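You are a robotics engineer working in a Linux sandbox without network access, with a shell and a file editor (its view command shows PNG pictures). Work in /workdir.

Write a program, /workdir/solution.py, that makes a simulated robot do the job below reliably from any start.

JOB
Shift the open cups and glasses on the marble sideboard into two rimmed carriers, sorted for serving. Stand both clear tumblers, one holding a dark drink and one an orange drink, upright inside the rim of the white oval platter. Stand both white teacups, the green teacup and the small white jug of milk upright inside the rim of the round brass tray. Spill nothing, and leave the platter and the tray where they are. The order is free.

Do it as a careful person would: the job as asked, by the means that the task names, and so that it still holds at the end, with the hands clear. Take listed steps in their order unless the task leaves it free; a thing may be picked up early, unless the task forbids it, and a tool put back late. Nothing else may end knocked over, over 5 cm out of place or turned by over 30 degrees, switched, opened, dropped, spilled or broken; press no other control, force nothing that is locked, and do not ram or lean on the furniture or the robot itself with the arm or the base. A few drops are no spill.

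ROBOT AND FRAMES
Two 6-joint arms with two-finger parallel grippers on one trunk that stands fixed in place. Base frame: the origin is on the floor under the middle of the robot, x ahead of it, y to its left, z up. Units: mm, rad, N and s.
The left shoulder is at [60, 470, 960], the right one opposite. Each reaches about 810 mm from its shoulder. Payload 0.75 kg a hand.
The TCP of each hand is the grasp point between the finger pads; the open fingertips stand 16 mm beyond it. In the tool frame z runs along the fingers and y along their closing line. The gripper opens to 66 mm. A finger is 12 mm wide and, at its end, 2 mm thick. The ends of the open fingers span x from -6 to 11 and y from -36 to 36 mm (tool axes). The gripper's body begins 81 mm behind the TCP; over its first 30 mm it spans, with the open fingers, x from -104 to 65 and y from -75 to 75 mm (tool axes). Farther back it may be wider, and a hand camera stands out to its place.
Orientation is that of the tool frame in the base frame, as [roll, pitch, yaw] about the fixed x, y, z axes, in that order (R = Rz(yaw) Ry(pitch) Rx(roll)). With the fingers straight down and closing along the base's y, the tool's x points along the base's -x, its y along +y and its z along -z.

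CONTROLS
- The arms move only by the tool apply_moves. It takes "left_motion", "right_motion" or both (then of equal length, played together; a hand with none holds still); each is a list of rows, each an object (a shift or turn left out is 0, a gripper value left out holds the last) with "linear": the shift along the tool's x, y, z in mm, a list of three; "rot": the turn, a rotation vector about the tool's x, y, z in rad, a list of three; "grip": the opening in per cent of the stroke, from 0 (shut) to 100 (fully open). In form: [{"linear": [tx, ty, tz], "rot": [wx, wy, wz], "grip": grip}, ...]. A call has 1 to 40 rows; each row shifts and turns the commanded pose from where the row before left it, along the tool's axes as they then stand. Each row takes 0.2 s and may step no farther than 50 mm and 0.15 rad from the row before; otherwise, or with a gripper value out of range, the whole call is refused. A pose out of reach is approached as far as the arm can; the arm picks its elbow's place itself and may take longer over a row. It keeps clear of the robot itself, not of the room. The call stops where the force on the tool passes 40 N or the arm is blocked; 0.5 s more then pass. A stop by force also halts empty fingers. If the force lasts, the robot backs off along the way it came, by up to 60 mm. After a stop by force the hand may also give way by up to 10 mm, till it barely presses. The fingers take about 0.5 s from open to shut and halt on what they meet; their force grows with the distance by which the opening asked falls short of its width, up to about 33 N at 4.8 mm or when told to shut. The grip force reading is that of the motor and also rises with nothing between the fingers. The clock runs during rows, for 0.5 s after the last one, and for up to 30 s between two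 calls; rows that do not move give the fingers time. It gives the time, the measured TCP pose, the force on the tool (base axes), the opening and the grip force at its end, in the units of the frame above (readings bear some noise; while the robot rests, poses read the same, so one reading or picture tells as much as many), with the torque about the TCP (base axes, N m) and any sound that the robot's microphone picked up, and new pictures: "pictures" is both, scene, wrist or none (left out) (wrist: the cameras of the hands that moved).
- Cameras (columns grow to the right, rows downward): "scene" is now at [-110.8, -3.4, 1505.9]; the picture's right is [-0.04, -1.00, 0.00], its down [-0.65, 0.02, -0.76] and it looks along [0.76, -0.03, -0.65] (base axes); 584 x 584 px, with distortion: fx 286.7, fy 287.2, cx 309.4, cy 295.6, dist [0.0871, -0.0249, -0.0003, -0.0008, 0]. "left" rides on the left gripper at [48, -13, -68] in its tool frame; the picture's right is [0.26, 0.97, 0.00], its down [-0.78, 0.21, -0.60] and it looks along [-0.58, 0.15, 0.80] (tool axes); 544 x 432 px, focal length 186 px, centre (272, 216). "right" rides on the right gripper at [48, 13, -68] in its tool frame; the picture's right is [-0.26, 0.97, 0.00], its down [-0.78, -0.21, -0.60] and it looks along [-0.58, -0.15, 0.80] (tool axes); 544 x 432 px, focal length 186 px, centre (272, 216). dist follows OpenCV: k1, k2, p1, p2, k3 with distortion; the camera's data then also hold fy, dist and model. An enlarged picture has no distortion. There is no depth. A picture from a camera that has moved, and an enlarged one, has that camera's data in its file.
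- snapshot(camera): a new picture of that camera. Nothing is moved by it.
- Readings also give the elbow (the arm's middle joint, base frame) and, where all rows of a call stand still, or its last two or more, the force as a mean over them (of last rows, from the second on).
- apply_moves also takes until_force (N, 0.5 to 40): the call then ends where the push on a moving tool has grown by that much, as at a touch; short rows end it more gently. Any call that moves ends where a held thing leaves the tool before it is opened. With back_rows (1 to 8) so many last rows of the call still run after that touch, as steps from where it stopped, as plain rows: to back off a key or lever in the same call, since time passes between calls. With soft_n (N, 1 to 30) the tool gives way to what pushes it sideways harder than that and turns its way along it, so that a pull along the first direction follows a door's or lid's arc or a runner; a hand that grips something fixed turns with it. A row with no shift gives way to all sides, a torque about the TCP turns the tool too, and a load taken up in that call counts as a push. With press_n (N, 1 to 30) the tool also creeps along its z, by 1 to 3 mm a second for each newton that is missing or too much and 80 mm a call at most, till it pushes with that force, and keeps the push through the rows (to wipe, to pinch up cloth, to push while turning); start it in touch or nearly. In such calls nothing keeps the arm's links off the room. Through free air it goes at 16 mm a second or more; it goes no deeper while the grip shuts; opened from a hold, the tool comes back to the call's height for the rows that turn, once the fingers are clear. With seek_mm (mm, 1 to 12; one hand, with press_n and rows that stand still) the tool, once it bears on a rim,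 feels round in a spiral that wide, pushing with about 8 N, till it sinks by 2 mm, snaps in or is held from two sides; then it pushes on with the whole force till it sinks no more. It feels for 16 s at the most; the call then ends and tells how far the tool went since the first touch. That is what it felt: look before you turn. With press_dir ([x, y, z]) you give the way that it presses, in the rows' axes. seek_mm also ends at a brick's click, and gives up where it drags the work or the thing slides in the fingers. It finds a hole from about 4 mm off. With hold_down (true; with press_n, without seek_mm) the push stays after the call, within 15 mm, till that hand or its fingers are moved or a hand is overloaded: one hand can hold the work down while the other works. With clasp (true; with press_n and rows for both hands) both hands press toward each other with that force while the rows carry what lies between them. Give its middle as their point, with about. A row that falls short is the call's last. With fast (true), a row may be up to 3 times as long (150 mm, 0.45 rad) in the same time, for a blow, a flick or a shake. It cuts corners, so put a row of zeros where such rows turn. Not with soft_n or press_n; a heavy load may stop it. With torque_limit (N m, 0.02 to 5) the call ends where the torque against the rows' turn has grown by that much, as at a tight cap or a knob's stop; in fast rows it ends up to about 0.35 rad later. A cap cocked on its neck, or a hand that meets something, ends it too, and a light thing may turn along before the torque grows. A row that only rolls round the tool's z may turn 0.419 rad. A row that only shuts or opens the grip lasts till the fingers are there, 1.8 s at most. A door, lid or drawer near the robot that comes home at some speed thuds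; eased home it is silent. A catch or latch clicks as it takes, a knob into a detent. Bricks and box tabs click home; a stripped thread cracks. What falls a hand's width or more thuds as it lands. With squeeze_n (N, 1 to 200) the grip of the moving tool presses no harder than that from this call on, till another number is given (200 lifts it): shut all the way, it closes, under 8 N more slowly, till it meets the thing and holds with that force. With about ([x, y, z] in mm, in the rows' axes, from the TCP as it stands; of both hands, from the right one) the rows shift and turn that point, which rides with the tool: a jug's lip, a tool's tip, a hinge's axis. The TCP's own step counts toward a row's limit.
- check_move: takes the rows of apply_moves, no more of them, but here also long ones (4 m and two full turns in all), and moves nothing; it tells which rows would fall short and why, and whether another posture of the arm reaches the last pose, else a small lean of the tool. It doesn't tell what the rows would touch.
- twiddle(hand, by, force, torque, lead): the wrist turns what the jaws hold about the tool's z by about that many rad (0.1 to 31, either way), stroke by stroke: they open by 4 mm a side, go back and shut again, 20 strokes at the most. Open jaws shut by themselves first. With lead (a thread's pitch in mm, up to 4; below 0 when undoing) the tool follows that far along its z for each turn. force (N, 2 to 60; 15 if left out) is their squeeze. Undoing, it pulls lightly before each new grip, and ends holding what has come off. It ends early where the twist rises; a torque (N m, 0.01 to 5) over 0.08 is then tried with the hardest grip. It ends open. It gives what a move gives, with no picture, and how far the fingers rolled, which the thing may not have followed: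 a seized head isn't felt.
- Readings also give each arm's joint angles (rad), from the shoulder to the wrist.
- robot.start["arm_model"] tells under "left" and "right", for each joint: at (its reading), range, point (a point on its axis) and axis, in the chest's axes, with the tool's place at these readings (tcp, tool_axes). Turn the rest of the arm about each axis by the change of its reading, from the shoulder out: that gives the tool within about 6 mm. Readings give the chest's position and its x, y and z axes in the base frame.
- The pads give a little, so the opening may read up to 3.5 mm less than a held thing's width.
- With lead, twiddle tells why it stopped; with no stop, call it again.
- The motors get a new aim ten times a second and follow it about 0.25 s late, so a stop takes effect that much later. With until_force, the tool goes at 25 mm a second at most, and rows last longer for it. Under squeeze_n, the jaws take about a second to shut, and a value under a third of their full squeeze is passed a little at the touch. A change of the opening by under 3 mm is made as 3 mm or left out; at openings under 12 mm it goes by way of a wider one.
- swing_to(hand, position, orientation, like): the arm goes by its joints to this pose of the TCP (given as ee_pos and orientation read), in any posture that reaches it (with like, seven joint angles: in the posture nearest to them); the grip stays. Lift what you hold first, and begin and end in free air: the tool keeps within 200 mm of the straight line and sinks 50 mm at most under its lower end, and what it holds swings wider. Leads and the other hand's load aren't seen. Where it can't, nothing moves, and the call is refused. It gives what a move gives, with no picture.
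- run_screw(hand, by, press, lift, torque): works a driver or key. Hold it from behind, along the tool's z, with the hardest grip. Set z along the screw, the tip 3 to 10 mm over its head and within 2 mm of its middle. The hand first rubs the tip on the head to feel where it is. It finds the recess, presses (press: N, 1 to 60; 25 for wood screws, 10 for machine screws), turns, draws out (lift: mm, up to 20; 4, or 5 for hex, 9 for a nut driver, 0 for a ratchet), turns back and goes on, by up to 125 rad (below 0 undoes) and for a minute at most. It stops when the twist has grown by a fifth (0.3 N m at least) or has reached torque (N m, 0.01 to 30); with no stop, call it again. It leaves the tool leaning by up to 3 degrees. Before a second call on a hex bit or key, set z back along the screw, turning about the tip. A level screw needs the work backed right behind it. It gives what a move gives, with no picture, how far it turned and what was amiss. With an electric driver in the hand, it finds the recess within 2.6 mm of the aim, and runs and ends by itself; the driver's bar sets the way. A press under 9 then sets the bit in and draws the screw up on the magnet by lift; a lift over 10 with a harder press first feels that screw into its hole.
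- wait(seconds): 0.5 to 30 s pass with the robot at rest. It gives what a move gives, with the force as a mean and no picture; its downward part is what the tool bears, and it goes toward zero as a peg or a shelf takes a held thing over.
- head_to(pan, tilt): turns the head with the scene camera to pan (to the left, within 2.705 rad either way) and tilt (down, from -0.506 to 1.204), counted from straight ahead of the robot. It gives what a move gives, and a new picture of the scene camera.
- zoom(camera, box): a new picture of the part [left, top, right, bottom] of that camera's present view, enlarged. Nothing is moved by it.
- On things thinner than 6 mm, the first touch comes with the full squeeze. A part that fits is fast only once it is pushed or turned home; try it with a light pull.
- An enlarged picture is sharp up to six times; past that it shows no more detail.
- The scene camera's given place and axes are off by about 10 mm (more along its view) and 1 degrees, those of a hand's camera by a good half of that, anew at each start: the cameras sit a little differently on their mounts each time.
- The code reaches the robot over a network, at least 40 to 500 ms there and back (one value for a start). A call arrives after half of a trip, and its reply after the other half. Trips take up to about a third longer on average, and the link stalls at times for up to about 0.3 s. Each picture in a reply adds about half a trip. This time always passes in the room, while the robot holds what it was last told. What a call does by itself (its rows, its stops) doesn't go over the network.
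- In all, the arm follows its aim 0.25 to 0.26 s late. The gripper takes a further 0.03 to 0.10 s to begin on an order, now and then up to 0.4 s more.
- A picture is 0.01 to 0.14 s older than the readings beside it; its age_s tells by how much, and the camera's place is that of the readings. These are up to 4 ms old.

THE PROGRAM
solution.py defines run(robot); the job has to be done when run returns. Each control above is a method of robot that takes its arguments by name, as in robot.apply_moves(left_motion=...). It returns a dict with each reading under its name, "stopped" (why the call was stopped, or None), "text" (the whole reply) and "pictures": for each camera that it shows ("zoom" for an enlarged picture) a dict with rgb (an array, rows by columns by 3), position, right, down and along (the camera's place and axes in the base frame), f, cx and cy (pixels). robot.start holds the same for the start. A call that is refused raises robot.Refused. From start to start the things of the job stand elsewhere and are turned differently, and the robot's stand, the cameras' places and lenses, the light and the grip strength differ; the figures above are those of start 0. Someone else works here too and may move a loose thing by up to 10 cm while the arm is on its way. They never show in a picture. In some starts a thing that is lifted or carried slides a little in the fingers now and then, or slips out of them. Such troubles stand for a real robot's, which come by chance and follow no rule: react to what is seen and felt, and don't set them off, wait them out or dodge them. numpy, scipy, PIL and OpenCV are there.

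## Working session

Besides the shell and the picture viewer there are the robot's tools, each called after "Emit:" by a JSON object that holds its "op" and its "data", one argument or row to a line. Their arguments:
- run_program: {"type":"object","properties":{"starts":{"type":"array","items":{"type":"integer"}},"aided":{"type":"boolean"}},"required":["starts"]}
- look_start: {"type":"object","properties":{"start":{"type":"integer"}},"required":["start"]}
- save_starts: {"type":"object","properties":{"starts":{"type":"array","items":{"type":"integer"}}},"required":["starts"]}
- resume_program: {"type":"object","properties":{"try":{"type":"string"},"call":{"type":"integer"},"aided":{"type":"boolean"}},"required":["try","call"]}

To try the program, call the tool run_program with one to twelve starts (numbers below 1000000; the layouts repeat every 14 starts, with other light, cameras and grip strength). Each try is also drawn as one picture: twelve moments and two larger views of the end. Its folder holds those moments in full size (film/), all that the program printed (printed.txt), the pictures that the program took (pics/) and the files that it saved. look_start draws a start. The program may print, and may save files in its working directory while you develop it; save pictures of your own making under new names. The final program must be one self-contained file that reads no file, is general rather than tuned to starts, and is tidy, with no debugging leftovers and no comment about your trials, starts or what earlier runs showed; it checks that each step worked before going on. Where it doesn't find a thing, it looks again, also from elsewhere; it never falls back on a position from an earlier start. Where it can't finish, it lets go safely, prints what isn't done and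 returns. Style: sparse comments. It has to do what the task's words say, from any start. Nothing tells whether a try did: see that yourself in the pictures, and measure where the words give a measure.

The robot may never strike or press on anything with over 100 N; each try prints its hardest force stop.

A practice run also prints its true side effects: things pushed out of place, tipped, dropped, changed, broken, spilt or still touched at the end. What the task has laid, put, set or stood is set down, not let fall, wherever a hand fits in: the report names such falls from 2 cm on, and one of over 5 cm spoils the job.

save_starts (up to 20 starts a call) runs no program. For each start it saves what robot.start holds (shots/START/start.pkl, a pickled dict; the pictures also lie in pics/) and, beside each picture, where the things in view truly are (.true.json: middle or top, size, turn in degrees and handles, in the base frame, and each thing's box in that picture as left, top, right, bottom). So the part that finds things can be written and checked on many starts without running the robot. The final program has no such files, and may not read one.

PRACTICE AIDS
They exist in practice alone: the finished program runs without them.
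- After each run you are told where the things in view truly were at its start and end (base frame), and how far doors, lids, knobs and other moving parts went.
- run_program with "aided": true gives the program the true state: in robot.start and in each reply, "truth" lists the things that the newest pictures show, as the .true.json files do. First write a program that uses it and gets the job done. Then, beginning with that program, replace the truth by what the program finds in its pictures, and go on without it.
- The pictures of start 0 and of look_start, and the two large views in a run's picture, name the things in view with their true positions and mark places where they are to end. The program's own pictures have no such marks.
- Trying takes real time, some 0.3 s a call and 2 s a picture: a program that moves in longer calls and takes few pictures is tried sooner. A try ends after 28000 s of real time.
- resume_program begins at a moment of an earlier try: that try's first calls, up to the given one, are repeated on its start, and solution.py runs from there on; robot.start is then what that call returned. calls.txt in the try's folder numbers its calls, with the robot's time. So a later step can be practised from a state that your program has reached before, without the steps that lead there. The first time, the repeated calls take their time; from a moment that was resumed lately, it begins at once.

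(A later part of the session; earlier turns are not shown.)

Emit:
{"op": "run_program", "data": {
  "starts": [30,32,33,34,35,36,40,42],
  "aided": true
}}

```text
start 30: the program ran to its end; ended at 609 s after 430 calls; force stops 0; side effects: none; picture: runs/011_start30/film.png
truly, at the start (base frame, mm): tumbler middle [570.0, -397.0, 976.0], turned 86.0 degrees; platter top [535.0, -110.0, 936.0], turned 0.0 degrees; tumbler middle [457.0, -359.0, 976.0], turned -122.0 degrees; teacup middle [541.0, -496.0, 961.0], turned -180.0 degrees; brass tray top [520.0, 190.0, 933.0], turned -90.0 degrees; teacup middle [399.0, 458.0, 961.0], turned -134.0 degrees; teacup middle [530.0, 442.0, 961.0], turned 90.0 degrees; milk jug middle [429.0, 651.0, 980.0], turned -16.0 degrees; candle drawer ring middle [352.0, -595.0, 832.0], turned to 0.0 degrees (shut 0.0, open 120.0); brass tray middle [520.0, 190.0, 943.0], turned -90.0 degrees; drawer key middle [365.0, 140.0, 842.0], turned to -0.0 degrees (shut 0.0, open 90.0); silk daisy middle [547.0, 457.0, 1181.0], turned -90.0 degrees; silk marigold middle [588.0, 419.0, 1181.0], turned -90.0 degrees; silk marigold middle [570.0, 444.0, 1212.0], turned -90.0 degrees; silk marigold middle [609.0, 408.0, 1205.0], turned -90.0 degrees; silk marigold middle [546.0, 509.0, 1181.0], turned -90.0 degrees
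truly, at the end (base frame, mm): tumbler middle [488.0, -114.0, 982.0], turned 122.0 degrees; tumbler middle [584.0, -111.0, 982.0], turned -116.0 degrees; teacup middle [471.0, 101.0, 965.0], turned -176.0 degrees; brass tray top [520.0, 190.0, 933.0], turned -90.0 degrees; teacup middle [596.0, 156.0, 965.0], turned 174.0 degrees; teacup middle [572.0, 277.0, 965.0], turned 9.0 degrees; milk jug middle [451.0, 215.0, 984.0], turned -37.0 degrees; candle drawer ring middle [352.0, -595.0, 832.0], turned to 0.0 degrees (shut 0.0, open 120.0); silk marigold middle [551.0, 581.0, 1183.0], turned -90.0 degrees; silk marigold middle [546.0, 509.0, 1181.0], turned -90.0 degrees; silk marigold middle [545.0, 536.0, 1219.0], turned -90.0 degrees; silk daisy middle [547.0, 457.0, 1181.0], turned -90.0 degrees; silver drawer ring middle [352.0, 435.0, 832.0], turned to 0.0 degrees (shut 0.0, open 120.0); silk marigold middle [572.0, 587.0, 1217.0], turned -90.0 degrees; silk marigold middle [583.0, 614.0, 1183.0], turned -90.0 degrees; linen drawer ring middle [352.0, 895.0, 832.0], turned to 0.0 degrees (shut 0.0, open 120.0)
truly, parts that move: candle drawer ring turns from 0 (shut) to 120 (open) degrees: 0 at the start, 0 to 0 on the way, 0 at the end; drawer key turns from 0 (shut) to 90 (open) degrees: -0 at the start, -0 to -0 on the way, -0 at the end; silver drawer ring turns from 0 (shut) to 120 (open) degrees: 0 at the start, 0 to 0 on the way, 0 at the end; linen drawer ring turns from 0 (shut) to 120 (open) degrees: 0 at the start, 0 to 0 on the way, 0 at the end; silver drawer slides from 0 (shut) to 400 (open) mm: 0 at the start, 0 to 0 on the way, 0 at the end; candle drawer slides from 0 (shut) to 400 (open) mm: 0 at the start, 0 to 0 on the way, 0 at the end
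All six vessels stand on their carriers.

start 32: the program ran to its end; ended at 585 s after 444 calls; force stops 1, the hardest at 40 N; side effects: none; picture: runs/011_start32/film.png
truly, at the start (base frame, mm): tumbler middle [555.0, -324.0, 976.0], turned 42.0 degrees; platter top [535.0, -110.0, 936.0], turned 0.0 degrees; tumbler middle [410.0, -290.0, 976.0], turned -90.0 degrees; teacup middle [394.0, -406.0, 961.0], turned -95.0 degrees; brass tray top [520.0, 190.0, 933.0], turned -90.0 degrees; teacup middle [379.0, 436.0, 961.0], turned -89.0 degrees; teacup middle [530.0, 442.0, 961.0], turned 90.0 degrees; milk jug middle [464.0, 651.0, 980.0], turned -172.0 degrees; candle drawer ring middle [352.0, -595.0, 832.0], turned to 0.0 degrees (shut 0.0, open 120.0); brass tray middle [520.0, 190.0, 943.0], turned -90.0 degrees; drawer key middle [365.0, 140.0, 842.0], turned to -0.0 degrees (shut 0.0, open 90.0); silk daisy middle [547.0, 457.0, 1181.0], turned -90.0 degrees; silk marigold middle [588.0, 419.0, 1181.0], turned -90.0 degrees; silk marigold middle [570.0, 444.0, 1212.0], turned -90.0 degrees; silk marigold middle [546.0, 509.0, 1181.0], turned -90.0 degrees; silk marigold middle [609.0, 408.0, 1205.0], turned -90.0 degrees
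truly, at the end (base frame, mm): tumbler middle [482.0, -106.0, 982.0], turned 86.0 degrees; tumbler middle [586.0, -112.0, 982.0], turned -102.0 degrees; teacup middle [492.0, 100.0, 965.0], turned -85.0 degrees; brass tray top [520.0, 190.0, 933.0], turned -90.0 degrees; teacup middle [600.0, 143.0, 965.0], turned -117.0 degrees; teacup middle [566.0, 286.0, 965.0], turned 24.0 degrees; milk jug middle [436.0, 248.0, 984.0], turned 110.0 degrees; candle drawer ring middle [352.0, -595.0, 832.0], turned to 0.0 degrees (shut 0.0, open 120.0); silk marigold middle [551.0, 581.0, 1183.0], turned -90.0 degrees; silk marigold middle [546.0, 509.0, 1181.0], turned -90.0 degrees; silk marigold middle [545.0, 536.0, 1219.0], turned -90.0 degrees; silk daisy middle [547.0, 457.0, 1181.0], turned -90.0 degrees; silver drawer ring middle [352.0, 435.0, 832.0], turned to 0.0 degrees (shut 0.0, open 120.0); silk marigold middle [572.0, 587.0, 1217.0], turned -90.0 degrees; silk marigold middle [583.0, 614.0, 1183.0], turned -90.0 degrees; linen drawer ring middle [352.0, 895.0, 832.0], turned to 0.0 degrees (shut 0.0, open 120.0)
truly, parts that move: candle drawer ring turns from 0 (shut) to 120 (open) degrees: 0 at the start, 0 to 0 on the way, 0 at the end; drawer key turns from 0 (shut) to 90 (open) degrees: -0 at the start, -0 to -0 on the way, -0 at the end; candle drawer slides from 0 (shut) to 400 (open) mm: 0 at the start, 0 to 0 on the way, 0 at the end; silver drawer ring turns from 0 (shut) to 120 (open) degrees: 0 at the start, 0 to 0 on the way, 0 at the end; linen drawer ring turns from 0 (shut) to 120 (open) degrees: 0 at the start, 0 to 0 on the way, 0 at the end; silver drawer slides from 0 (shut) to 400 (open) mm: 0 at the start, 0 to 0 on the way, 0 at the end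; silver drawer ring turns from 0 (shut) to 120 (open) degrees: 0 at the start, 0 to 0 on the way, 0 at the end; silver drawer ring turns from 0 (shut) to 120 (open) degrees: 0 at the start, 0 to 0 on the way, 0 at the end
the tumbler is 26 mm from where it was
the right arm was stopped: stopped in row 1 (right hand): the force on the tool passed its limit at 40 N (the readings are from after the stop); the commanded pose is now the measured one
All six vessels stand on their carriers.

start 33: the program ran to its end; ended at 520 s after 392 calls; force stops 0; side effects: none; picture: runs/011_start33/film.png
truly, at the start (base frame, mm): tumbler middle [519.0, -414.0, 976.0], turned 161.0 degrees; platter top [535.0, -210.0, 936.0], turned 0.0 degrees; tumbler middle [410.0, -390.0, 976.0], turned -90.0 degrees; teacup middle [546.0, -619.0, 961.0], turned -51.0 degrees; brass tray top [520.0, 90.0, 933.0], turned -90.0 degrees; teacup middle [385.0, 357.0, 961.0], turned 104.0 degrees; teacup middle [530.0, 342.0, 961.0], turned 90.0 degrees; milk jug middle [389.0, 567.0, 980.0], turned 65.0 degrees; drawer key middle [365.0, 40.0, 842.0], turned to -0.0 degrees (shut 0.0, open 90.0); candle drawer ring middle [352.0, -695.0, 832.0], turned to 0.0 degrees (shut 0.0, open 120.0); brass tray middle [520.0, 90.0, 943.0], turned -90.0 degrees; silk daisy middle [547.0, 357.0, 1181.0], turned -90.0 degrees; silk marigold middle [588.0, 319.0, 1181.0], turned -90.0 degrees; silk marigold middle [570.0, 344.0, 1212.0], turned -90.0 degrees; silk marigold middle [609.0, 308.0, 1205.0], turned -90.0 degrees; silk marigold middle [546.0, 409.0, 1181.0], turned -90.0 degrees
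truly, at the end (base frame, mm): tumbler middle [483.0, -207.0, 982.0], turned -168.0 degrees; platter top [535.0, -210.0, 936.0], turned 0.0 degrees; tumbler middle [586.0, -210.0, 982.0], turned -85.0 degrees; teacup middle [536.0, 1.0, 965.0], turned 15.0 degrees; teacup middle [603.0, 108.0, 965.0], turned 116.0 degrees; teacup middle [522.0, 180.0, 965.0], turned 19.0 degrees; milk jug middle [432.0, 83.0, 984.0], turned 1.0 degrees; candle drawer ring middle [352.0, -695.0, 832.0], turned to 0.0 degrees (shut 0.0, open 120.0); linen drawer ring middle [352.0, 795.0, 832.0], turned to 0.0 degrees (shut 0.0, open 120.0); silk marigold middle [551.0, 481.0, 1183.0], turned -90.0 degrees; silk marigold middle [546.0, 409.0, 1181.0], turned -90.0 degrees; silk marigold middle [583.0, 514.0, 1183.0], turned -90.0 degrees; silk marigold middle [545.0, 436.0, 1219.0], turned -90.0 degrees; silk marigold middle [572.0, 487.0, 1217.0], turned -90.0 degrees
truly, parts that move: drawer key turns from 0 (shut) to 90 (open) degrees: -0 at the start, -0 to -0 on the way, -0 at the end; candle drawer ring turns from 0 (shut) to 120 (open) degrees: 0 at the start, 0 to 0 on the way, 0 at the end; linen drawer ring turns from 0 (shut) to 120 (open) degrees: 0 at the start, 0 to 0 on the way, 0 at the end; silver drawer ring turns from 0 (shut) to 120 (open) degrees: 0 at the start, 0 to 0 on the way, 0 at the end; candle drawer slides from 0 (shut) to 400 (open) mm: 0 at the start, 0 to 0 on the way, 0 at the end; silver drawer slides from 0 (shut) to 400 (open) mm: 0 at the start, 0 to 0 on the way, 0 at the end
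the tumbler is 28 mm from where it was
All six vessels stand on their carriers.

start 34: the program ran to its end; ended at 626 s after 454 calls; force stops 0; side effects: none; picture: runs/011_start34/film.png
truly, at the start (base frame, mm): tumbler middle [566.0, -489.0, 976.0], turned 89.0 degrees; platter top [535.0, -210.0, 936.0], turned 0.0 degrees; tumbler middle [382.0, -408.0, 976.0], turned 175.0 degrees; teacup middle [396.0, -633.0, 961.0], turned 30.0 degrees; brass tray top [520.0, 90.0, 933.0], turned -90.0 degrees; teacup middle [398.0, 332.0, 961.0], turned 29.0 degrees; teacup middle [530.0, 342.0, 961.0], turned 90.0 degrees; milk jug middle [453.0, 531.0, 980.0], turned 90.0 degrees; candle drawer ring middle [352.0, -695.0, 832.0], turned to 0.0 degrees (shut 0.0, open 120.0); drawer key middle [365.0, 40.0, 842.0], turned to -0.0 degrees (shut 0.0, open 90.0); brass tray middle [520.0, 90.0, 943.0], turned -90.0 degrees; silk daisy middle [547.0, 357.0, 1181.0], turned -90.0 degrees; silk marigold middle [588.0, 319.0, 1181.0], turned -90.0 degrees; silk marigold middle [570.0, 344.0, 1212.0], turned -90.0 degrees; silk marigold middle [609.0, 308.0, 1205.0], turned -90.0 degrees; silk marigold middle [546.0, 409.0, 1181.0], turned -90.0 degrees
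truly, at the end (base frame, mm): tumbler middle [493.0, -213.0, 982.0], turned 116.0 degrees; tumbler middle [589.0, -213.0, 982.0], turned -169.0 degrees; teacup middle [517.0, 12.0, 965.0], turned 89.0 degrees; brass tray top [520.0, 90.0, 933.0], turned -90.0 degrees; teacup middle [626.0, 89.0, 965.0], turned 25.0 degrees; teacup middle [553.0, 193.0, 965.0], turned 21.0 degrees; milk jug middle [431.0, 119.0, 984.0], turned 73.0 degrees; candle drawer ring middle [352.0, -695.0, 832.0], turned to 0.0 degrees (shut 0.0, open 120.0); linen drawer ring middle [352.0, 795.0, 832.0], turned to 0.0 degrees (shut 0.0, open 120.0); silk marigold middle [551.0, 481.0, 1183.0], turned -90.0 degrees; silk marigold middle [546.0, 409.0, 1181.0], turned -90.0 degrees; silk marigold middle [583.0, 514.0, 1183.0], turned -90.0 degrees; silk marigold middle [545.0, 436.0, 1219.0], turned -90.0 degrees; silk marigold middle [572.0, 487.0, 1217.0], turned -90.0 degrees
truly, parts that move: candle drawer ring turns from 0 (shut) to 120 (open) degrees: 0 at the start, 0 to 0 on the way, 0 at the end; drawer key turns from 0 (shut) to 90 (open) degrees: -0 at the start, -0 to -0 on the way, -0 at the end; silver drawer ring turns from 0 (shut) to 120 (open) degrees: 0 at the start, 0 to 0 on the way, 0 at the end; linen drawer ring turns from 0 (shut) to 120 (open) degrees: 0 at the start, 0 to 0 on the way, 0 at the end; silver drawer slides from 0 (shut) to 400 (open) mm: 0 at the start, 0 to 0 on the way, 0 at the end; candle drawer slides from 0 (shut) to 400 (open) mm: 0 at the start, 0 to 0 on the way, 0 at the end
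the tumbler is 28 mm from where it was
the teacup is no longer under the fingers
the milk jug has been moved
All six vessels stand on their carriers.

start 35: the simulator could not run this start; take another

start 36: the program ran to its end; ended at 690 s after 414 calls; force stops 0; side effects: none; picture: runs/011_start36/film.png
truly, at the start (base frame, mm): tumbler middle [516.0, -344.0, 976.0], turned 93.0 degrees; platter top [535.0, -110.0, 936.0], turned 0.0 degrees; tumbler middle [385.0, -336.0, 976.0], turned -88.0 degrees; teacup middle [467.0, -498.0, 961.0], turned 38.0 degrees; brass tray top [520.0, 190.0, 933.0], turned -90.0 degrees; teacup middle [410.0, 442.0, 961.0], turned 90.0 degrees; teacup middle [530.0, 442.0, 961.0], turned 90.0 degrees; milk jug middle [529.0, 707.0, 980.0], turned 4.0 degrees; brass tray middle [520.0, 190.0, 943.0], turned -90.0 degrees; silver drawer ring middle [352.0, -135.0, 832.0], turned to 0.0 degrees (shut 0.0, open 120.0); serving platter middle [535.0, -110.0, 944.0], turned 0.0 degrees; drawer key middle [365.0, 140.0, 842.0], turned to -0.0 degrees (shut 0.0, open 90.0); silk daisy middle [547.0, 457.0, 1181.0], turned -90.0 degrees; silk marigold middle [588.0, 419.0, 1181.0], turned -90.0 degrees; silk marigold middle [570.0, 444.0, 1212.0], turned -90.0 degrees; silk marigold middle [609.0, 408.0, 1205.0], turned -90.0 degrees
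truly, at the end (base frame, mm): tumbler middle [483.0, -106.0, 982.0], turned 105.0 degrees; tumbler middle [586.0, -112.0, 982.0], turned -71.0 degrees; teacup middle [470.0, 117.0, 965.0], turned 140.0 degrees; brass tray top [520.0, 190.0, 933.0], turned -90.0 degrees; teacup middle [610.0, 158.0, 965.0], turned 66.0 degrees; teacup middle [575.0, 270.0, 965.0], turned 21.0 degrees; milk jug middle [456.0, 225.0, 984.0], turned -36.0 degrees; candle drawer ring middle [352.0, -595.0, 832.0], turned to 0.0 degrees (shut 0.0, open 120.0); silk marigold middle [551.0, 581.0, 1183.0], turned -90.0 degrees; silk marigold middle [546.0, 509.0, 1181.0], turned -90.0 degrees; silk marigold middle [545.0, 536.0, 1219.0], turned -90.0 degrees; silk daisy middle [547.0, 457.0, 1181.0], turned -90.0 degrees; silver drawer ring middle [352.0, 435.0, 832.0], turned to 0.0 degrees (shut 0.0, open 120.0); silk marigold middle [583.0, 614.0, 1183.0], turned -90.0 degrees; silk marigold middle [572.0, 587.0, 1217.0], turned -90.0 degrees; linen drawer ring middle [352.0, 895.0, 832.0], turned to 0.0 degrees (shut 0.0, open 120.0)
truly, parts that move: silver drawer ring turns from 0 (shut) to 120 (open) degrees: 0 at the start, 0 to 0 on the way, 0 at the end; drawer key turns from 0 (shut) to 90 (open) degrees: -0 at the start, -0 to -0 on the way, -0 at the end; silver drawer ring turns from 0 (shut) to 120 (open) degrees: 0 at the start, 0 to 0 on the way, 0 at the end; silver drawer ring turns from 0 (shut) to 120 (open) degrees: 0 at the start, 0 to 0 on the way, 0 at the end; candle drawer ring turns from 0 (shut) to 120 (open) degrees: 0 at the start, 0 to 0 on the way, 0 at the end; linen drawer ring turns from 0 (shut) to 120 (open) degrees: 0 at the start, 0 to 0 on the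 way, 0 at the end; silver drawer slides from 0 (shut) to 400 (open) mm: 0 at the start, 0 to 0 on the way, 0 at the end; candle drawer slides from 0 (shut) to 400 (open) mm: 0 at the start, 0 to 0 on the way, 0 at the end
the right arm was stopped: stopped in row 10 (right hand): the held thing left the tool; the commanded pose is now the measured one
All six vessels stand on their carriers.

start 40: the program ran to its end; ended at 517 s after 393 calls; force stops 0; side effects: spilled 4 ml or g; something was spilt; picture: runs/011_start40/film.png
truly, at the start (base frame, mm): tumbler middle [449.0, -464.0, 976.0], turned -84.0 degrees; platter top [435.0, -210.0, 936.0], turned 0.0 degrees; tumbler middle [336.0, -440.0, 976.0], turned 143.0 degrees; teacup middle [404.0, -588.0, 961.0], turned -149.0 degrees; brass tray top [420.0, 90.0, 933.0], turned -90.0 degrees; teacup middle [302.0, 349.0, 961.0], turned 149.0 degrees; teacup middle [430.0, 342.0, 961.0], turned 90.0 degrees; milk jug middle [304.0, 576.0, 980.0], turned 100.0 degrees; brass tray middle [420.0, 90.0, 943.0], turned -90.0 degrees; serving platter middle [435.0, -210.0, 944.0], turned 0.0 degrees; silk marigold middle [488.0, 319.0, 1181.0], turned -90.0 degrees; silk daisy middle [447.0, 357.0, 1181.0], turned -90.0 degrees; drawer key middle [265.0, 40.0, 842.0], turned to -0.0 degrees (shut 0.0, open 90.0); silk marigold middle [509.0, 308.0, 1205.0], turned -90.0 degrees; silk marigold middle [470.0, 344.0, 1212.0], turned -90.0 degrees; silk daisy middle [544.0, 312.0, 1183.0], turned -90.0 degrees
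truly, at the end (base frame, mm): tumbler middle [388.0, -209.0, 982.0], turned -38.0 degrees; platter top [435.0, -208.0, 936.0], turned -1.0 degrees; tumbler middle [486.0, -210.0, 982.0], turned 158.0 degrees; teacup middle [398.0, -7.0, 965.0], turned -140.0 degrees; teacup middle [515.0, 92.0, 965.0], turned 120.0 degrees; teacup middle [456.0, 181.0, 965.0], turned 6.0 degrees; milk jug middle [351.0, 105.0, 984.0], turned -5.0 degrees; silk marigold middle [451.0, 481.0, 1183.0], turned -90.0 degrees; candle drawer ring middle [252.0, -695.0, 832.0], turned to 0.0 degrees (shut 0.0, open 120.0); silk marigold middle [483.0, 514.0, 1183.0], turned -90.0 degrees; linen drawer ring middle [252.0, 795.0, 832.0], turned to 0.0 degrees (shut 0.0, open 120.0); silk marigold middle [446.0, 409.0, 1181.0], turned -90.0 degrees; silk marigold middle [472.0, 487.0, 1217.0], turned -90.0 degrees; silk marigold middle [445.0, 436.0, 1219.0], turned -90.0 degrees; silk daisy middle [447.0, 357.0, 1181.0], turned -90.0 degrees; silk marigold middle [517.0, 517.0, 1213.0], turned -90.0 degrees
truly, parts that move: drawer key turns from 0 (shut) to 90 (open) degrees: -0 at the start, -0 to -0 on the way, -0 at the end; silver drawer ring turns from 0 (shut) to 120 (open) degrees: 0 at the start, 0 to 0 on the way, 0 at the end; linen drawer ring turns from 0 (shut) to 120 (open) degrees: 0 at the start, 0 to 0 on the way, 0 at the end; candle drawer ring turns from 0 (shut) to 120 (open) degrees: 0 at the start, 0 to 0 on the way, 0 at the end; silver drawer slides from 0 (shut) to 400 (open) mm: 0 at the start, 0 to 0 on the way, 0 at the end; candle drawer slides from 0 (shut) to 400 (open) mm: 0 at the start, 0 to 0 on the way, 0 at the end
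the right arm was stopped: stopped in row 12 (right hand): the held thing left the tool; the commanded pose is now the measured one
All six vessels stand on their carriers.

start 42: the program ran to its end; ended at 520 s after 396 calls; force stops 0; side effects: none; picture: runs/011_start42/film.png
truly, at the start (base frame, mm): tumbler middle [588.0, -481.0, 976.0], turned 116.0 degrees; platter top [535.0, -210.0, 936.0], turned 0.0 degrees; tumbler middle [389.0, -412.0, 976.0], turned -61.0 degrees; teacup middle [423.0, -550.0, 961.0], turned 83.0 degrees; brass tray top [520.0, 90.0, 933.0], turned -90.0 degrees; teacup middle [389.0, 342.0, 961.0], turned 88.0 degrees; teacup middle [530.0, 342.0, 961.0], turned 90.0 degrees; milk jug middle [435.0, 552.0, 980.0], turned -101.0 degrees; candle drawer ring middle [352.0, -695.0, 832.0], turned to 0.0 degrees (shut 0.0, open 120.0); drawer key middle [365.0, 40.0, 842.0], turned to -0.0 degrees (shut 0.0, open 90.0); brass tray middle [520.0, 90.0, 943.0], turned -90.0 degrees; silk daisy middle [547.0, 357.0, 1181.0], turned -90.0 degrees; silk marigold middle [588.0, 319.0, 1181.0], turned -90.0 degrees; silk marigold middle [570.0, 344.0, 1212.0], turned -90.0 degrees; silk marigold middle [546.0, 409.0, 1181.0], turned -90.0 degrees; silk marigold middle [609.0, 308.0, 1205.0], turned -90.0 degrees
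truly, at the end (base frame, mm): tumbler middle [489.0, -210.0, 982.0], turned 165.0 degrees; tumbler middle [587.0, -206.0, 982.0], turned -45.0 degrees; teacup middle [519.0, 2.0, 965.0], turned 170.0 degrees; teacup middle [615.0, 94.0, 965.0], turned -18.0 degrees; teacup middle [437.0, 78.0, 965.0], turned 14.0 degrees; milk jug middle [483.0, 176.0, 984.0], turned -177.0 degrees; candle drawer ring middle [352.0, -695.0, 832.0], turned to 0.0 degrees (shut 0.0, open 120.0); linen drawer ring middle [352.0, 795.0, 832.0], turned to 0.0 degrees (shut 0.0, open 120.0); silk marigold middle [551.0, 481.0, 1183.0], turned -90.0 degrees; silk marigold middle [546.0, 409.0, 1181.0], turned -90.0 degrees; silk marigold middle [583.0, 514.0, 1183.0], turned -90.0 degrees; silk marigold middle [545.0, 436.0, 1219.0], turned -90.0 degrees; silk marigold middle [572.0, 487.0, 1217.0], turned -90.0 degrees
truly, parts that move: candle drawer ring turns from 0 (shut) to 120 (open) degrees: 0 at the start, 0 to 0 on the way, 0 at the end; drawer key turns from 0 (shut) to 90 (open) degrees: -0 at the start, -0 to -0 on the way, -0 at the end; linen drawer ring turns from 0 (shut) to 120 (open) degrees: 0 at the start, 0 to 0 on the way, 0 at the end; silver drawer ring turns from 0 (shut) to 120 (open) degrees: 0 at the start, 0 to 0 on the way, 0 at the end; candle drawer slides from 0 (shut) to 400 (open) mm: 0 at the start, 0 to 0 on the way, 0 at the end; silver drawer slides from 0 (shut) to 400 (open) mm: 0 at the start, 0 to 0 on the way, 0 at the end
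the teacup is not where it was
All six vessels stand on their carriers.
```

```bash
cd /workdir && cat > lg.sh <<'EOF'
#!/bin/bash
# lg.sh run pattern before after
sed 's/np.float64//g; s/array//g; s/  */ /g; s/\[ /[/g' runs/$1/log.txt | sed -E 's/ q \[.*way \[[^]]*\]//' | grep -B$3 -A$4 -E "$2" | cut -c1-${5:-200}
EOF
chmod +x lg.sh; ./lg.sh 011_start40 TROUBLE 26 8 420 | grep -v '^check'; echo ------; ./lg.sh 011_start36 TROUBLE 24 8 420 | grep -v '^check'
```

```text
follow left 0.21 miss [-0.6 0.6 -1.1] F [-16.9, 16.0, -8.4] 84.50
hang 0.67 foot [-0.2 -0.3 0.2] rot [-0.4 0.1 1. ] open 4.00 ('TRUE', ([516.7, 81.9, 947. ]), 1)
steer 0.25 seen 0.09 expected [516.3 97.3 948.1] err [19.6 -11. -0. ] lean [0. 0. -0.] ('TRUE', ([516.7, 81.9, 947. ]), 1)
follow left 0.21 miss [1.5 -0.2 -0.8] F [2.7, -3.0, 5.4] 86.60
down [2.1 -0.5 2.6] -1.60 [6.4, -5.2, 8.4] ('TRUE', ([519.5, 81.7, 934. ]), 1)
down [3.4 -1.3 2.2] -0.50 [6.2, -7.4, 12.7] ('TRUE', ([520.5, 80.7, 934. ]), 0)
down [4. -2. 1.8] -0.40 [9.7, -10.8, 15.7] ('TRUE', ([521.5, 80.7, 934. ]), 1)
follow left 0.00 miss [0.5 0.1 -5.4] F [-1.2, -0.5, -8.7] 92.60
follow left 0.00 miss [-1.4 0.4 0.5] F [18.2, -15.9, 5.3] 94.40
follow left 0.00 miss [-1.3 -0.1 1. ] F [4.5, 4.7, 9.0] 102.60
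SURVEY [('brass tray', [427.0, 101.0, 930.0], 0, 1.0), ('platter', [446.0, -198.0, 930.0], 0, 1.0), ('wide urn', [550.0, 430.0, 930.0], 0, 1.0), ('tall urn', [674.0, -418.0, 930.0], 0, 1.0), ('tumbler', [462.0, -456.0, 930.0], 0, 0.83), ('tumbler', [349.0, -432.0, 930.0], 0, 0.82), ('teacup', [429.0, 342.0, 930.0], 90, 0.72), ('teacup', [526.0, 93.0, 933.0], 120, 0.72), ('teacup', [427.0, -573.0, 930.0], -150, 0.68),
PLAN right tumbler [348.8 -432.1 930. ] -> [496.6 -198.4 952. ] cost 9.98 tilt 33.12 phi -89.84
follow right 0.00 miss [-0.7 0. 0.7] F [-9.8, -1.6, -8.2] 128.10
hover 0.76 off [-9.8 -2. -1.5] vs expected [-9.8 -2. -1.5] lean [1.9 -0.2 -0. ]
follow right 0.00 miss [-0.4 -0.9 1.6] F [0.1, 2.1, 8.7] 136.50
sight [7.4 9. ] [-0.7 -0.7 1.7] [0.3 0.3 -0. ]
follow right 0.00 miss [-0.2 -0.1 0.6] F [1.3, 1.0, 9.2] 138.70
sight [7.4 8.8] [0.8 -1.2 0.2] [0.1 -0.5 -0. ]
miss [0. -1.2 0.5]
shut 5.70 33.20
follow right 0.36 miss [0.1 -1. -2.1] F [3.2, 1.3, -14.0] 141.50
hang 0.71 foot [-0.1 0.9 1.5] rot [1.3 -0.9 -0. ] open 5.70 ('TRUE', ([335., -442., 945.]), 1)
TROUBLE the right arm was stopped: stopped in row 12 (right hand): the held thing left the tool; the commanded pose is now the measured one
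follow right 0.00 miss [0.9 1.8 2.4] F [3.3, 1.0, -5.0] 153.10
SURVEY [('brass tray', [427.0, 101.0, 930.0], 0, 1.0), ('platter', [444.0, -196.0, 930.0], -1, 1.0), ('wide urn', [550.0, 430.0, 930.0], 0, 1.0), ('tall urn', [674.0, -418.0, 930.0], 0, 1.0), ('tumbler', [463.0, -457.0, 930.0], 0, 0.84), ('teacup', [428.0, -574.0, 930.0], -145, 0.74), ('tumbler', [382.0, -381.0, 930.0], 0, 0.74), ('teacup', [527.0, 93.0, 933.0], 120, 0.72), ('teacup', [429.0, 342.0, 930.0], 90, 0.67)
PLAN right tumbler [381.7 -380.9 930. ] -> [495.2 -197.3 952. ] cost 10.29 tilt 33.12 phi -99.84
follow right 0.00 miss [-0.3 0. -2.2] F [-9.0, -1.1, -8.7] 181.70
hover 0.81 off [-13.8 -5.7 -2.8] vs expected [-4.1 -2. -3.1] lean [1.7 0.8 -0. ]
------
follow right 0.00 miss [1. -0.7 -0.6] F [-10.2, 1.3, -2.6] 337.90
hover 0.79 off [-9.2 9.2 1.1] vs expected [0.9 10.9 1.9] lean [2.2 0.2 1.9]
follow right 0.00 miss [1.9 -0.4 1.9] F [-7.2, -1.0, 1.9] 357.40
sight [7.6 8.5] [0.2 -0.8 -1.3] [0.1 0.5 0.2]
follow right 0.00 miss [1.1 0.1 1.3] F [1.1, -0.3, 7.2] 360.10
follow right 0.00 miss [1.1 -1.2 -0.2] F [0.2, 1.5, 4.9] 361.60
follow right 0.00 miss [-0.6 -0.5 -1.6] F [-0.9, 0.7, -1.7] 363.00
follow right 0.00 miss [0.5 0.3 -1.6] F [8.7, -4.9, -1.6] 364.40
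sight [7.5 7.9] [1.3 -1.1 0.7] [-0.1 -0.6 -0.2]
miss [-1.1 -1.3 -1.6]
shut 6.60 20.10
follow right 0.21 miss [1.2 -1.4 -0.9] F [2.9, -0.9, -11.2] 367.90
hang 0.80 foot [-3.1 6.4 -3.3] rot [4. -0.9 -0.1] open 5.90 ('TRUE', ([455.4, -502.5, 944. ]), 4)
follow right 0.21 miss [1.6 -0.8 1.6] F [-10.1, -4.3, -2.1] 373.30
hang 0.44 foot [-1.5 -1.8 -3.3] rot [-2.6 3.8 0.1] open 2.30 ('TRUE', ([401.5, -353.8, 932. ]), 18)
steer 0.40 seen 0.46 expected [398. -357.1 944.6] err [4.4 1.9 -0. ] lean [0.2 -0. -0.4] ('TRUE', ([401.5, -353.8, 932. ]), 17)
follow right 0.21 miss [1.7 -1.4 1.7] F [12.5, 2.1, 1.1] 378.70
TROUBLE the right arm was stopped: stopped in row 10 (right hand): the held thing left the tool; the commanded pose is now the measured one
follow right 0.00 miss [-0.5 1.4 3.8] F [4.2, -3.3, -0.1] 392.70
SURVEY [('brass tray', [528.0, 189.0, 930.0], 0, 1.0), ('platter', [548.0, -109.0, 930.0], -2, 1.0), ('wide urn', [656.0, 520.0, 930.0], 0, 1.0), ('tall urn', [772.0, -330.0, 930.0], 0, 1.0), ('tumbler', [602.0, -112.0, 936.0], 0, 0.84), ('tumbler', [526.0, -348.0, 930.0], 0, 0.83), ('teacup', [380.0, -265.0, 930.0], 65, 0.81), ('teacup', [614.0, 147.0, 933.0], 65, 0.79), ('teacup', [576.0, 267.0, 933.0], 20, 0.75), 
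PLAN right teacup [380. -264.8 930. ] -> [487.5 108.8 949. ] cost 15.68 tilt 54.16 phi 160.86
follow right 0.00 miss [-2.2 -1. -1.9] F [-6.3, -10.5, -2.5] 428.50
hover 0.81 off [-5.4 0.4 2.4] vs expected [2.3 -6.8 1.9] lean [0.5 -1. -2.8]
```

```bash
cd /workdir && ./lg.sh 011_start40 "PLAN|hang|shut" 0 0 150 | grep -v '^--'; ls runs/011_start40 runs/011_start40/film; grep -n "left the tool" -B6 -A6 runs/011_start40/calls.txt | cut -c1-200 | head -30; sed -n 100,112p runs/011_start40/calls.txt | cut -c1-200
```

```text
PLAN left teacup [311.2 354.3 930. ] -> [517.5 96.7 949. ] cost 9.81 tilt 33.33 phi 98.36
shut 4.30 32.80
hang 0.80 foot [-0.7 -6. -2.4] rot [-2.6 -0.7 -5.9] open 4.00 ('TRUE', ([311.1, 337.3, 944. ]), 4)
hang 0.78 foot [-0.3 -0.3 0.1] rot [-0.5 0. -2.7] open 4.00 ('TRUE', ([397.5, 200.2, 963. ]), 1)
hang 0.67 foot [-0.2 -0.3 0.2] rot [-0.4 0.1 1. ] open 4.00 ('TRUE', ([516.7, 81.9, 947. ]), 1)
PLAN right tumbler [348.8 -432.1 930. ] -> [496.6 -198.4 952. ] cost 9.98 tilt 33.12 phi -89.84
shut 5.70 33.20
hang 0.71 foot [-0.1 0.9 1.5] rot [1.3 -0.9 -0. ] open 5.70 ('TRUE', ([335., -442., 945.]), 1)
PLAN right tumbler [381.7 -380.9 930. ] -> [495.2 -197.3 952. ] cost 10.29 tilt 33.12 phi -99.84
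shut 5.30 33.10
hang 0.60 foot [-2.3 0.5 0.7] rot [1.2 -0.3 0. ] open 5.30 ('TRUE', ([367., -389., 945.]), 1)
hang 0.71 foot [-1.4 -1.3 -1.3] rot [-0.8 1.3 -0. ] open 5.30 ('TRUE', ([412., -274., 974.]), 1)
hang 0.70 foot [0.1 0. -0.2] rot [-0. -0. -0.] open 5.30 ('TRUE', ([479., -203., 952.]), 2)
PLAN right teacup [428.1 -573.8 930. ] -> [417.1 11.7 949. ] cost 12.71 tilt 33.33 phi 98.36
shut 4.40 32.90
hang 0.58 foot [4. -0.2 0.5] rot [0.7 -2.5 -1.8] open 4.20 ('TRUE', ([419.5, -582.9, 943. ]), 3)
hang 0.77 foot [1.4 -0. -2.4] rot [-1.6 -0.5 -1.9] open 4.20 ('TRUE', ([319.4, -442.2, 944. ]), 2)
hang 0.85 foot [-0.2 -0.2 0.6] rot [0.2 -0.1 0.7] open 4.20 ('TRUE', ([337. , -285.8, 976. ]), 1)
hang 0.68 foot [-0.1 0. -0.1] rot [-0.1 0.2 1.3] open 4.20 ('TRUE', ([360.2, -128.9, 975. ]), 2)
hang 0.81 foot [0. 0.1 -0. ] rot [0.2 0.1 0.1] open 4.20 ('TRUE', ([405.7, 2.7, 951. ]), 3)
PLAN left teacup [430. 342.2 930. ] -> [440.6 190. 949. ] cost 15.47 tilt 47.20 phi 80.95
shut 6.00 33.60
hang 0.69 foot [-1.7 -1.8 -2.3] rot [1.2 0.2 0. ] open 5.70 ('TRUE', ([430.1, 326. , 944. ]), 4)
hang 0.80 foot [1.2 -1.6 -0. ] rot [-2.5 -1.4 0.1] open 5.70 ('TRUE', ([440. , 179.9, 946. ]), 3)
PLAN right tumbler [463.2 -456.7 930. ] -> [394.9 -195.5 952. ] cost 35.99 tilt 33.12 phi -109.84
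shut 5.90 32.60
hang 0.65 foot [-2.6 1.5 0.9] rot [0.5 0.5 0. ] open 5.90 ('TRUE', ([447., -463., 947.]), 1)
hang 0.61 foot [-0.3 0.1 -0. ] rot [0.1 0.9 -0. ] open 5.90 ('TRUE', ([377., -337., 975.]), 2)
hang 0.56 foot [0. 0.1 -0.1] rot [0.1 0. -0. ] open 5.90 ('TRUE', ([378., -200., 951.]), 2)
PLAN left milk jug [307.1 569.3 930. ] -> [338.7 119.9 949. ] cost 69.86 tilt 33.12 phi 72.40
shut 6.00 33.50
hang 0.68 foot [1.1 -0.7 1.6] rot [0.4 -1.6 -1.8] open 6.00 ('TRUE', ([306.8, 554.2, 944.5]), 1)
hang 0.61 foot [-0.1 1.2 -0.1] rot [1.6 0.4 0.1] open 6.00 ('TRUE', ([297.4, 391.5, 945.5]), 1)
hang 0.69 foot [-0.1 -0.2 0.1] rot [-0.4 -0.2 1.5] open 6.00 ('TRUE', ([305.6, 238.2, 976.5]), 2)
hang 0.66 foot [0.4 -0.4 0.5] rot [-0.5 -0.2 -0. ] open 6.00 ('TRUE', ([332.1, 109.7, 945.5]), 2)
runs/011_start40:
calls.txt
film
film.png
log.txt
pics
printed.txt
solution.py

runs/011_start40/film:
00_0s.png
01_35s.png
02_106s.png
03_156s.png
04_218s.png
05_261s.png
06_336s.png
07_381s.png
08_406s.png
09_446s.png
10_513s.png
11_517s.png
100 156.6 s zoom
101 156.8 s zoom
102 158.3 s head_to
103 158.4 s zoom
104 158.6 s zoom
105 160.2 s head_to
106 160.3 s zoom
107 160.5 s zoom
108 181.7 s apply_moves
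109 181.7 s snapshot
110 185.7 s head_to
111 185.8 s zoom
112 186.1 s zoom
```

```bash
cd /workdir && sed -n 84,97p runs/011_start40/calls.txt; grep -n -A14 -B3 " 367.9 s" runs/011_start36/calls.txt; for r in 32 33 34 42; do echo "== $r"; ./lg.sh 011_start$r TROUBLE 7 0 200; done
```

```text
84 136.5 s apply_moves
85 136.5 s snapshot
86 138.7 s apply_moves
87 138.7 s snapshot
88 139.9 s apply_moves
89 141.5 s apply_moves
90 141.5 s snapshot
91 141.8 s snapshot
92 145.2 s apply_moves
93 146.0 s swing_to
94 147.4 s apply_moves
95 153.1 s apply_moves
96 154.5 s head_to
97 154.6 s zoom
201-201 364.4 s apply_moves
202-202 364.8 s snapshot
203-203 366.3 s apply_moves
204:204 367.9 s apply_moves
205-205 368.3 s snapshot
206-206 369.9 s snapshot
207-207 373.3 s apply_moves
208-208 373.7 s snapshot
209-209 375.2 s snapshot
210-210 375.8 s zoom
211-211 376.6 s snapshot
212-212 378.7 s apply_moves
213-213 382.1 s apply_moves
214-214 383.1 s swing_to
215-215 385.2 s apply_moves
216-216 392.7 s apply_moves
217-217 394.4 s head_to
218-218 394.9 s zoom
== 32
follow left 0.00 miss [-0.6 -1.1 -2. ] F [-5.8, 3.0, -7.7] 84.90
follow left 0.00 miss [-1. 0.2 -2.1] F [21.5, -11.4, 3.5] 86.70
follow left 0.00 miss [-1. -2.2 -2.2] F [1.8, 1.5, 3.1] 94.50
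SURVEY [('brass tray', [501.0, 182.0, 930.0], 0, 1.0), ('platter', [513.0, -117.0, 930.0], -1, 1.0), ('wide urn', [632.0, 492.0, 930.0], 0, 1.0), ('tall urn', [744.0, -328.0, 930.0], 0, 1.0), ('tumble
PLAN right tumbler [391. -285.9 930. ] -> [564.1 -118.4 952. ] cost 10.54 tilt 33.12 phi 149.84
follow right 0.00 miss [-0.8 -0.5 -0.6] F [-10.1, -5.7, -6.3] 122.00
hover 0.78 off [25.8 -4.7 -1.2] vs expected [25.8 -4.7 -1.2] lean [-1.1 -1.5 -0. ]
TROUBLE the tumbler is 26 mm from where it was
--
hang 0.71 foot [-0.2 0.2 0.2] rot [0.3 0. 0.1] open 4.60 ('TRUE', ([478.3, -48.9, 976. ]), 0)
steer 0.88 seen 0.43 expected [455.9 -52.9 976. ] err [3.6 -2. 0. ] lean [0.5 -0.3 -0. ] ('TRUE', ([478.3, -48.9, 976. ]), 0)
follow right 0.21 miss [0.5 1. 0.7] F [-9.6, -11.4, -4.4] 254.40
follow right 0.21 miss [0. 0.9 -0.3] F [-14.0, -18.3, -4.4] 257.20
hang 0.70 foot [-0.1 0.2 -0.2] rot [0.1 0.4 0.5] open 4.60 ('TRUE', ([482.1, 106. , 950. ]), 0)
steer 0.91 seen 0.42 expected [464.7 100.5 948.7] err [2. -1. -0.] lean [-0.2 -0.3 0. ] ('TRUE', ([482.1, 106. , 950. ]), 1)
follow right 0.21 miss [1.5 0.8 -2.7] F [24.6, 30.5, 3.6] 259.30
TROUBLE the right arm was stopped: stopped in row 1 (right hand): the force on the tool passed its limit at 40 N (the readings are from after the stop); the commanded pose is now the measured one
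== 33
follow right 0.00 miss [0.3 0.7 2.5] F [-19.0, -20.7, -8.0] 333.80
follow right 0.00 miss [0.1 -0.6 1.2] F [19.4, 21.0, 5.2] 335.40
follow right 0.00 miss [-3.2 1.9 0.6] F [5.2, -3.9, 3.8] 345.50
SURVEY [('brass tray', [523.0, 69.0, 930.0], 0, 1.0), ('platter', [534.0, -230.0, 930.0], -1, 1.0), ('wide urn', [662.0, 396.0, 930.0], 0, 1.0), ('tall urn', [754.0, -450.0, 930.0], 0, 1.0), ('teacup'
PLAN right tumbler [511.2 -433.6 930. ] -> [482.7 -228.8 952. ] cost 36.26 tilt 33.12 phi -79.84
follow right 0.00 miss [-0. -2.2 -1.4] F [-12.3, -1.4, -5.0] 368.10
hover 0.83 off [14.5 10.3 2.1] vs expected [21.4 -17.1 -5.1] lean [-3.8 -4. -0. ]
TROUBLE the tumbler is 28 mm from where it was
== 34
follow left 0.00 miss [-2.4 -1.7 -0.9] F [0.2, -4.5, -2.3] 11.10
follow right 0.00 miss [0.6 -0.1 0.3] F [4.7, -3.4, 7.8] 15.50
SURVEY [('brass tray', [515.0, 104.0, 930.0], 0, 1.0), ('platter', [531.0, -196.0, 930.0], 0, 1.0), ('wide urn', [638.0, 426.0, 930.0], 0, 1.0), ('tall urn', [768.0, -414.0, 930.0], 0, 1.0), ('tumbler
PLAN right tumbler [384. -392.3 930. ] -> [582.1 -196. 952. ] cost 10.30 tilt 33.12 phi -79.84
follow right 0.00 miss [-0.3 -0.5 1.4] F [-9.9, -2.5, -7.3] 53.30
hover 0.75 off [0.4 -28. -3.8] vs expected [0.4 -28. -3.8] lean [-3.5 -0.9 -0. ]
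TROUBLE the tumbler is 28 mm from where it was
--
check platter [-0.1 0.1 -1. ] 0.87
check teacup [-0.2 -0.1 4.4] [9.4 9.6]
check teacup [1.7 0.8 0. ] [8.1 8.2]
follow left 0.00 miss [-0.2 -0.2 1.7] F [0.0, 1.8, 6.0] 177.50
sight [4.7 2.8] [0.6 0.6 3.3] [-0.5 -1.4 -0.1]
follow left 0.00 miss [0.5 0. 1.1] F [0.9, 0.1, 7.4] 179.60
sight [3.5 2.8] [-2.6 -0.9 0.7] [-0.7 1.1 0.3]
TROUBLE the teacup is no longer under the fingers
--
PLAN left teacup [516.8 339.7 930. ] -> [518.2 193.4 949. ] cost 15.60 tilt 47.20 phi 80.95
follow left 0.00 miss [1.2 -6.4 -2.5] F [-16.8, 12.0, -5.1] 391.70
hover 0.76 off [19.9 -4.1 10.7] vs expected [5.3 6.3 12.3] lean [3.3 -1.3 0. ]
check brass tray [0.1 -0. 1.1] 0.89
check teacup [-2.9 -0.5 3.7] [8.9 8.7]
check teacup [-4.1 0.4 6.1] [9.6 7.5]
check milk jug [0. 0.1 -0.1] [0.3 2.1]
TROUBLE the milk jug has been moved
== 42
follow right 0.00 miss [0.4 1.5 -1.9] F [-3.5, -1.2, -9.2] 85.90
follow right 0.00 miss [-2.1 -1.4 -3.3] F [3.5, 2.5, -6.3] 87.70
follow right 0.00 miss [-1.4 1.9 -0.3] F [4.1, -2.9, 5.2] 94.80
SURVEY [('brass tray', [519.0, 77.0, 930.0], 0, 1.0), ('platter', [532.0, -223.0, 930.0], -2, 1.0), ('wide urn', [656.0, 400.0, 930.0], 0, 1.0), ('tall urn', [756.0, -442.0, 930.0], 0, 1.0), ('teacup'
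PLAN left teacup [389.4 317.5 930. ] -> [609.3 82.2 949. ] cost 11.56 tilt 40.26 phi 98.35
follow left 0.00 miss [1.1 0.3 -0.5] F [-10.5, 2.0, -4.5] 122.40
hover 0.26 off [9.1 -19.5 10.4] vs expected [9.1 -19.5 10.4] lean [-1.4 -2.7 -2.8]
TROUBLE the teacup is not where it was
```

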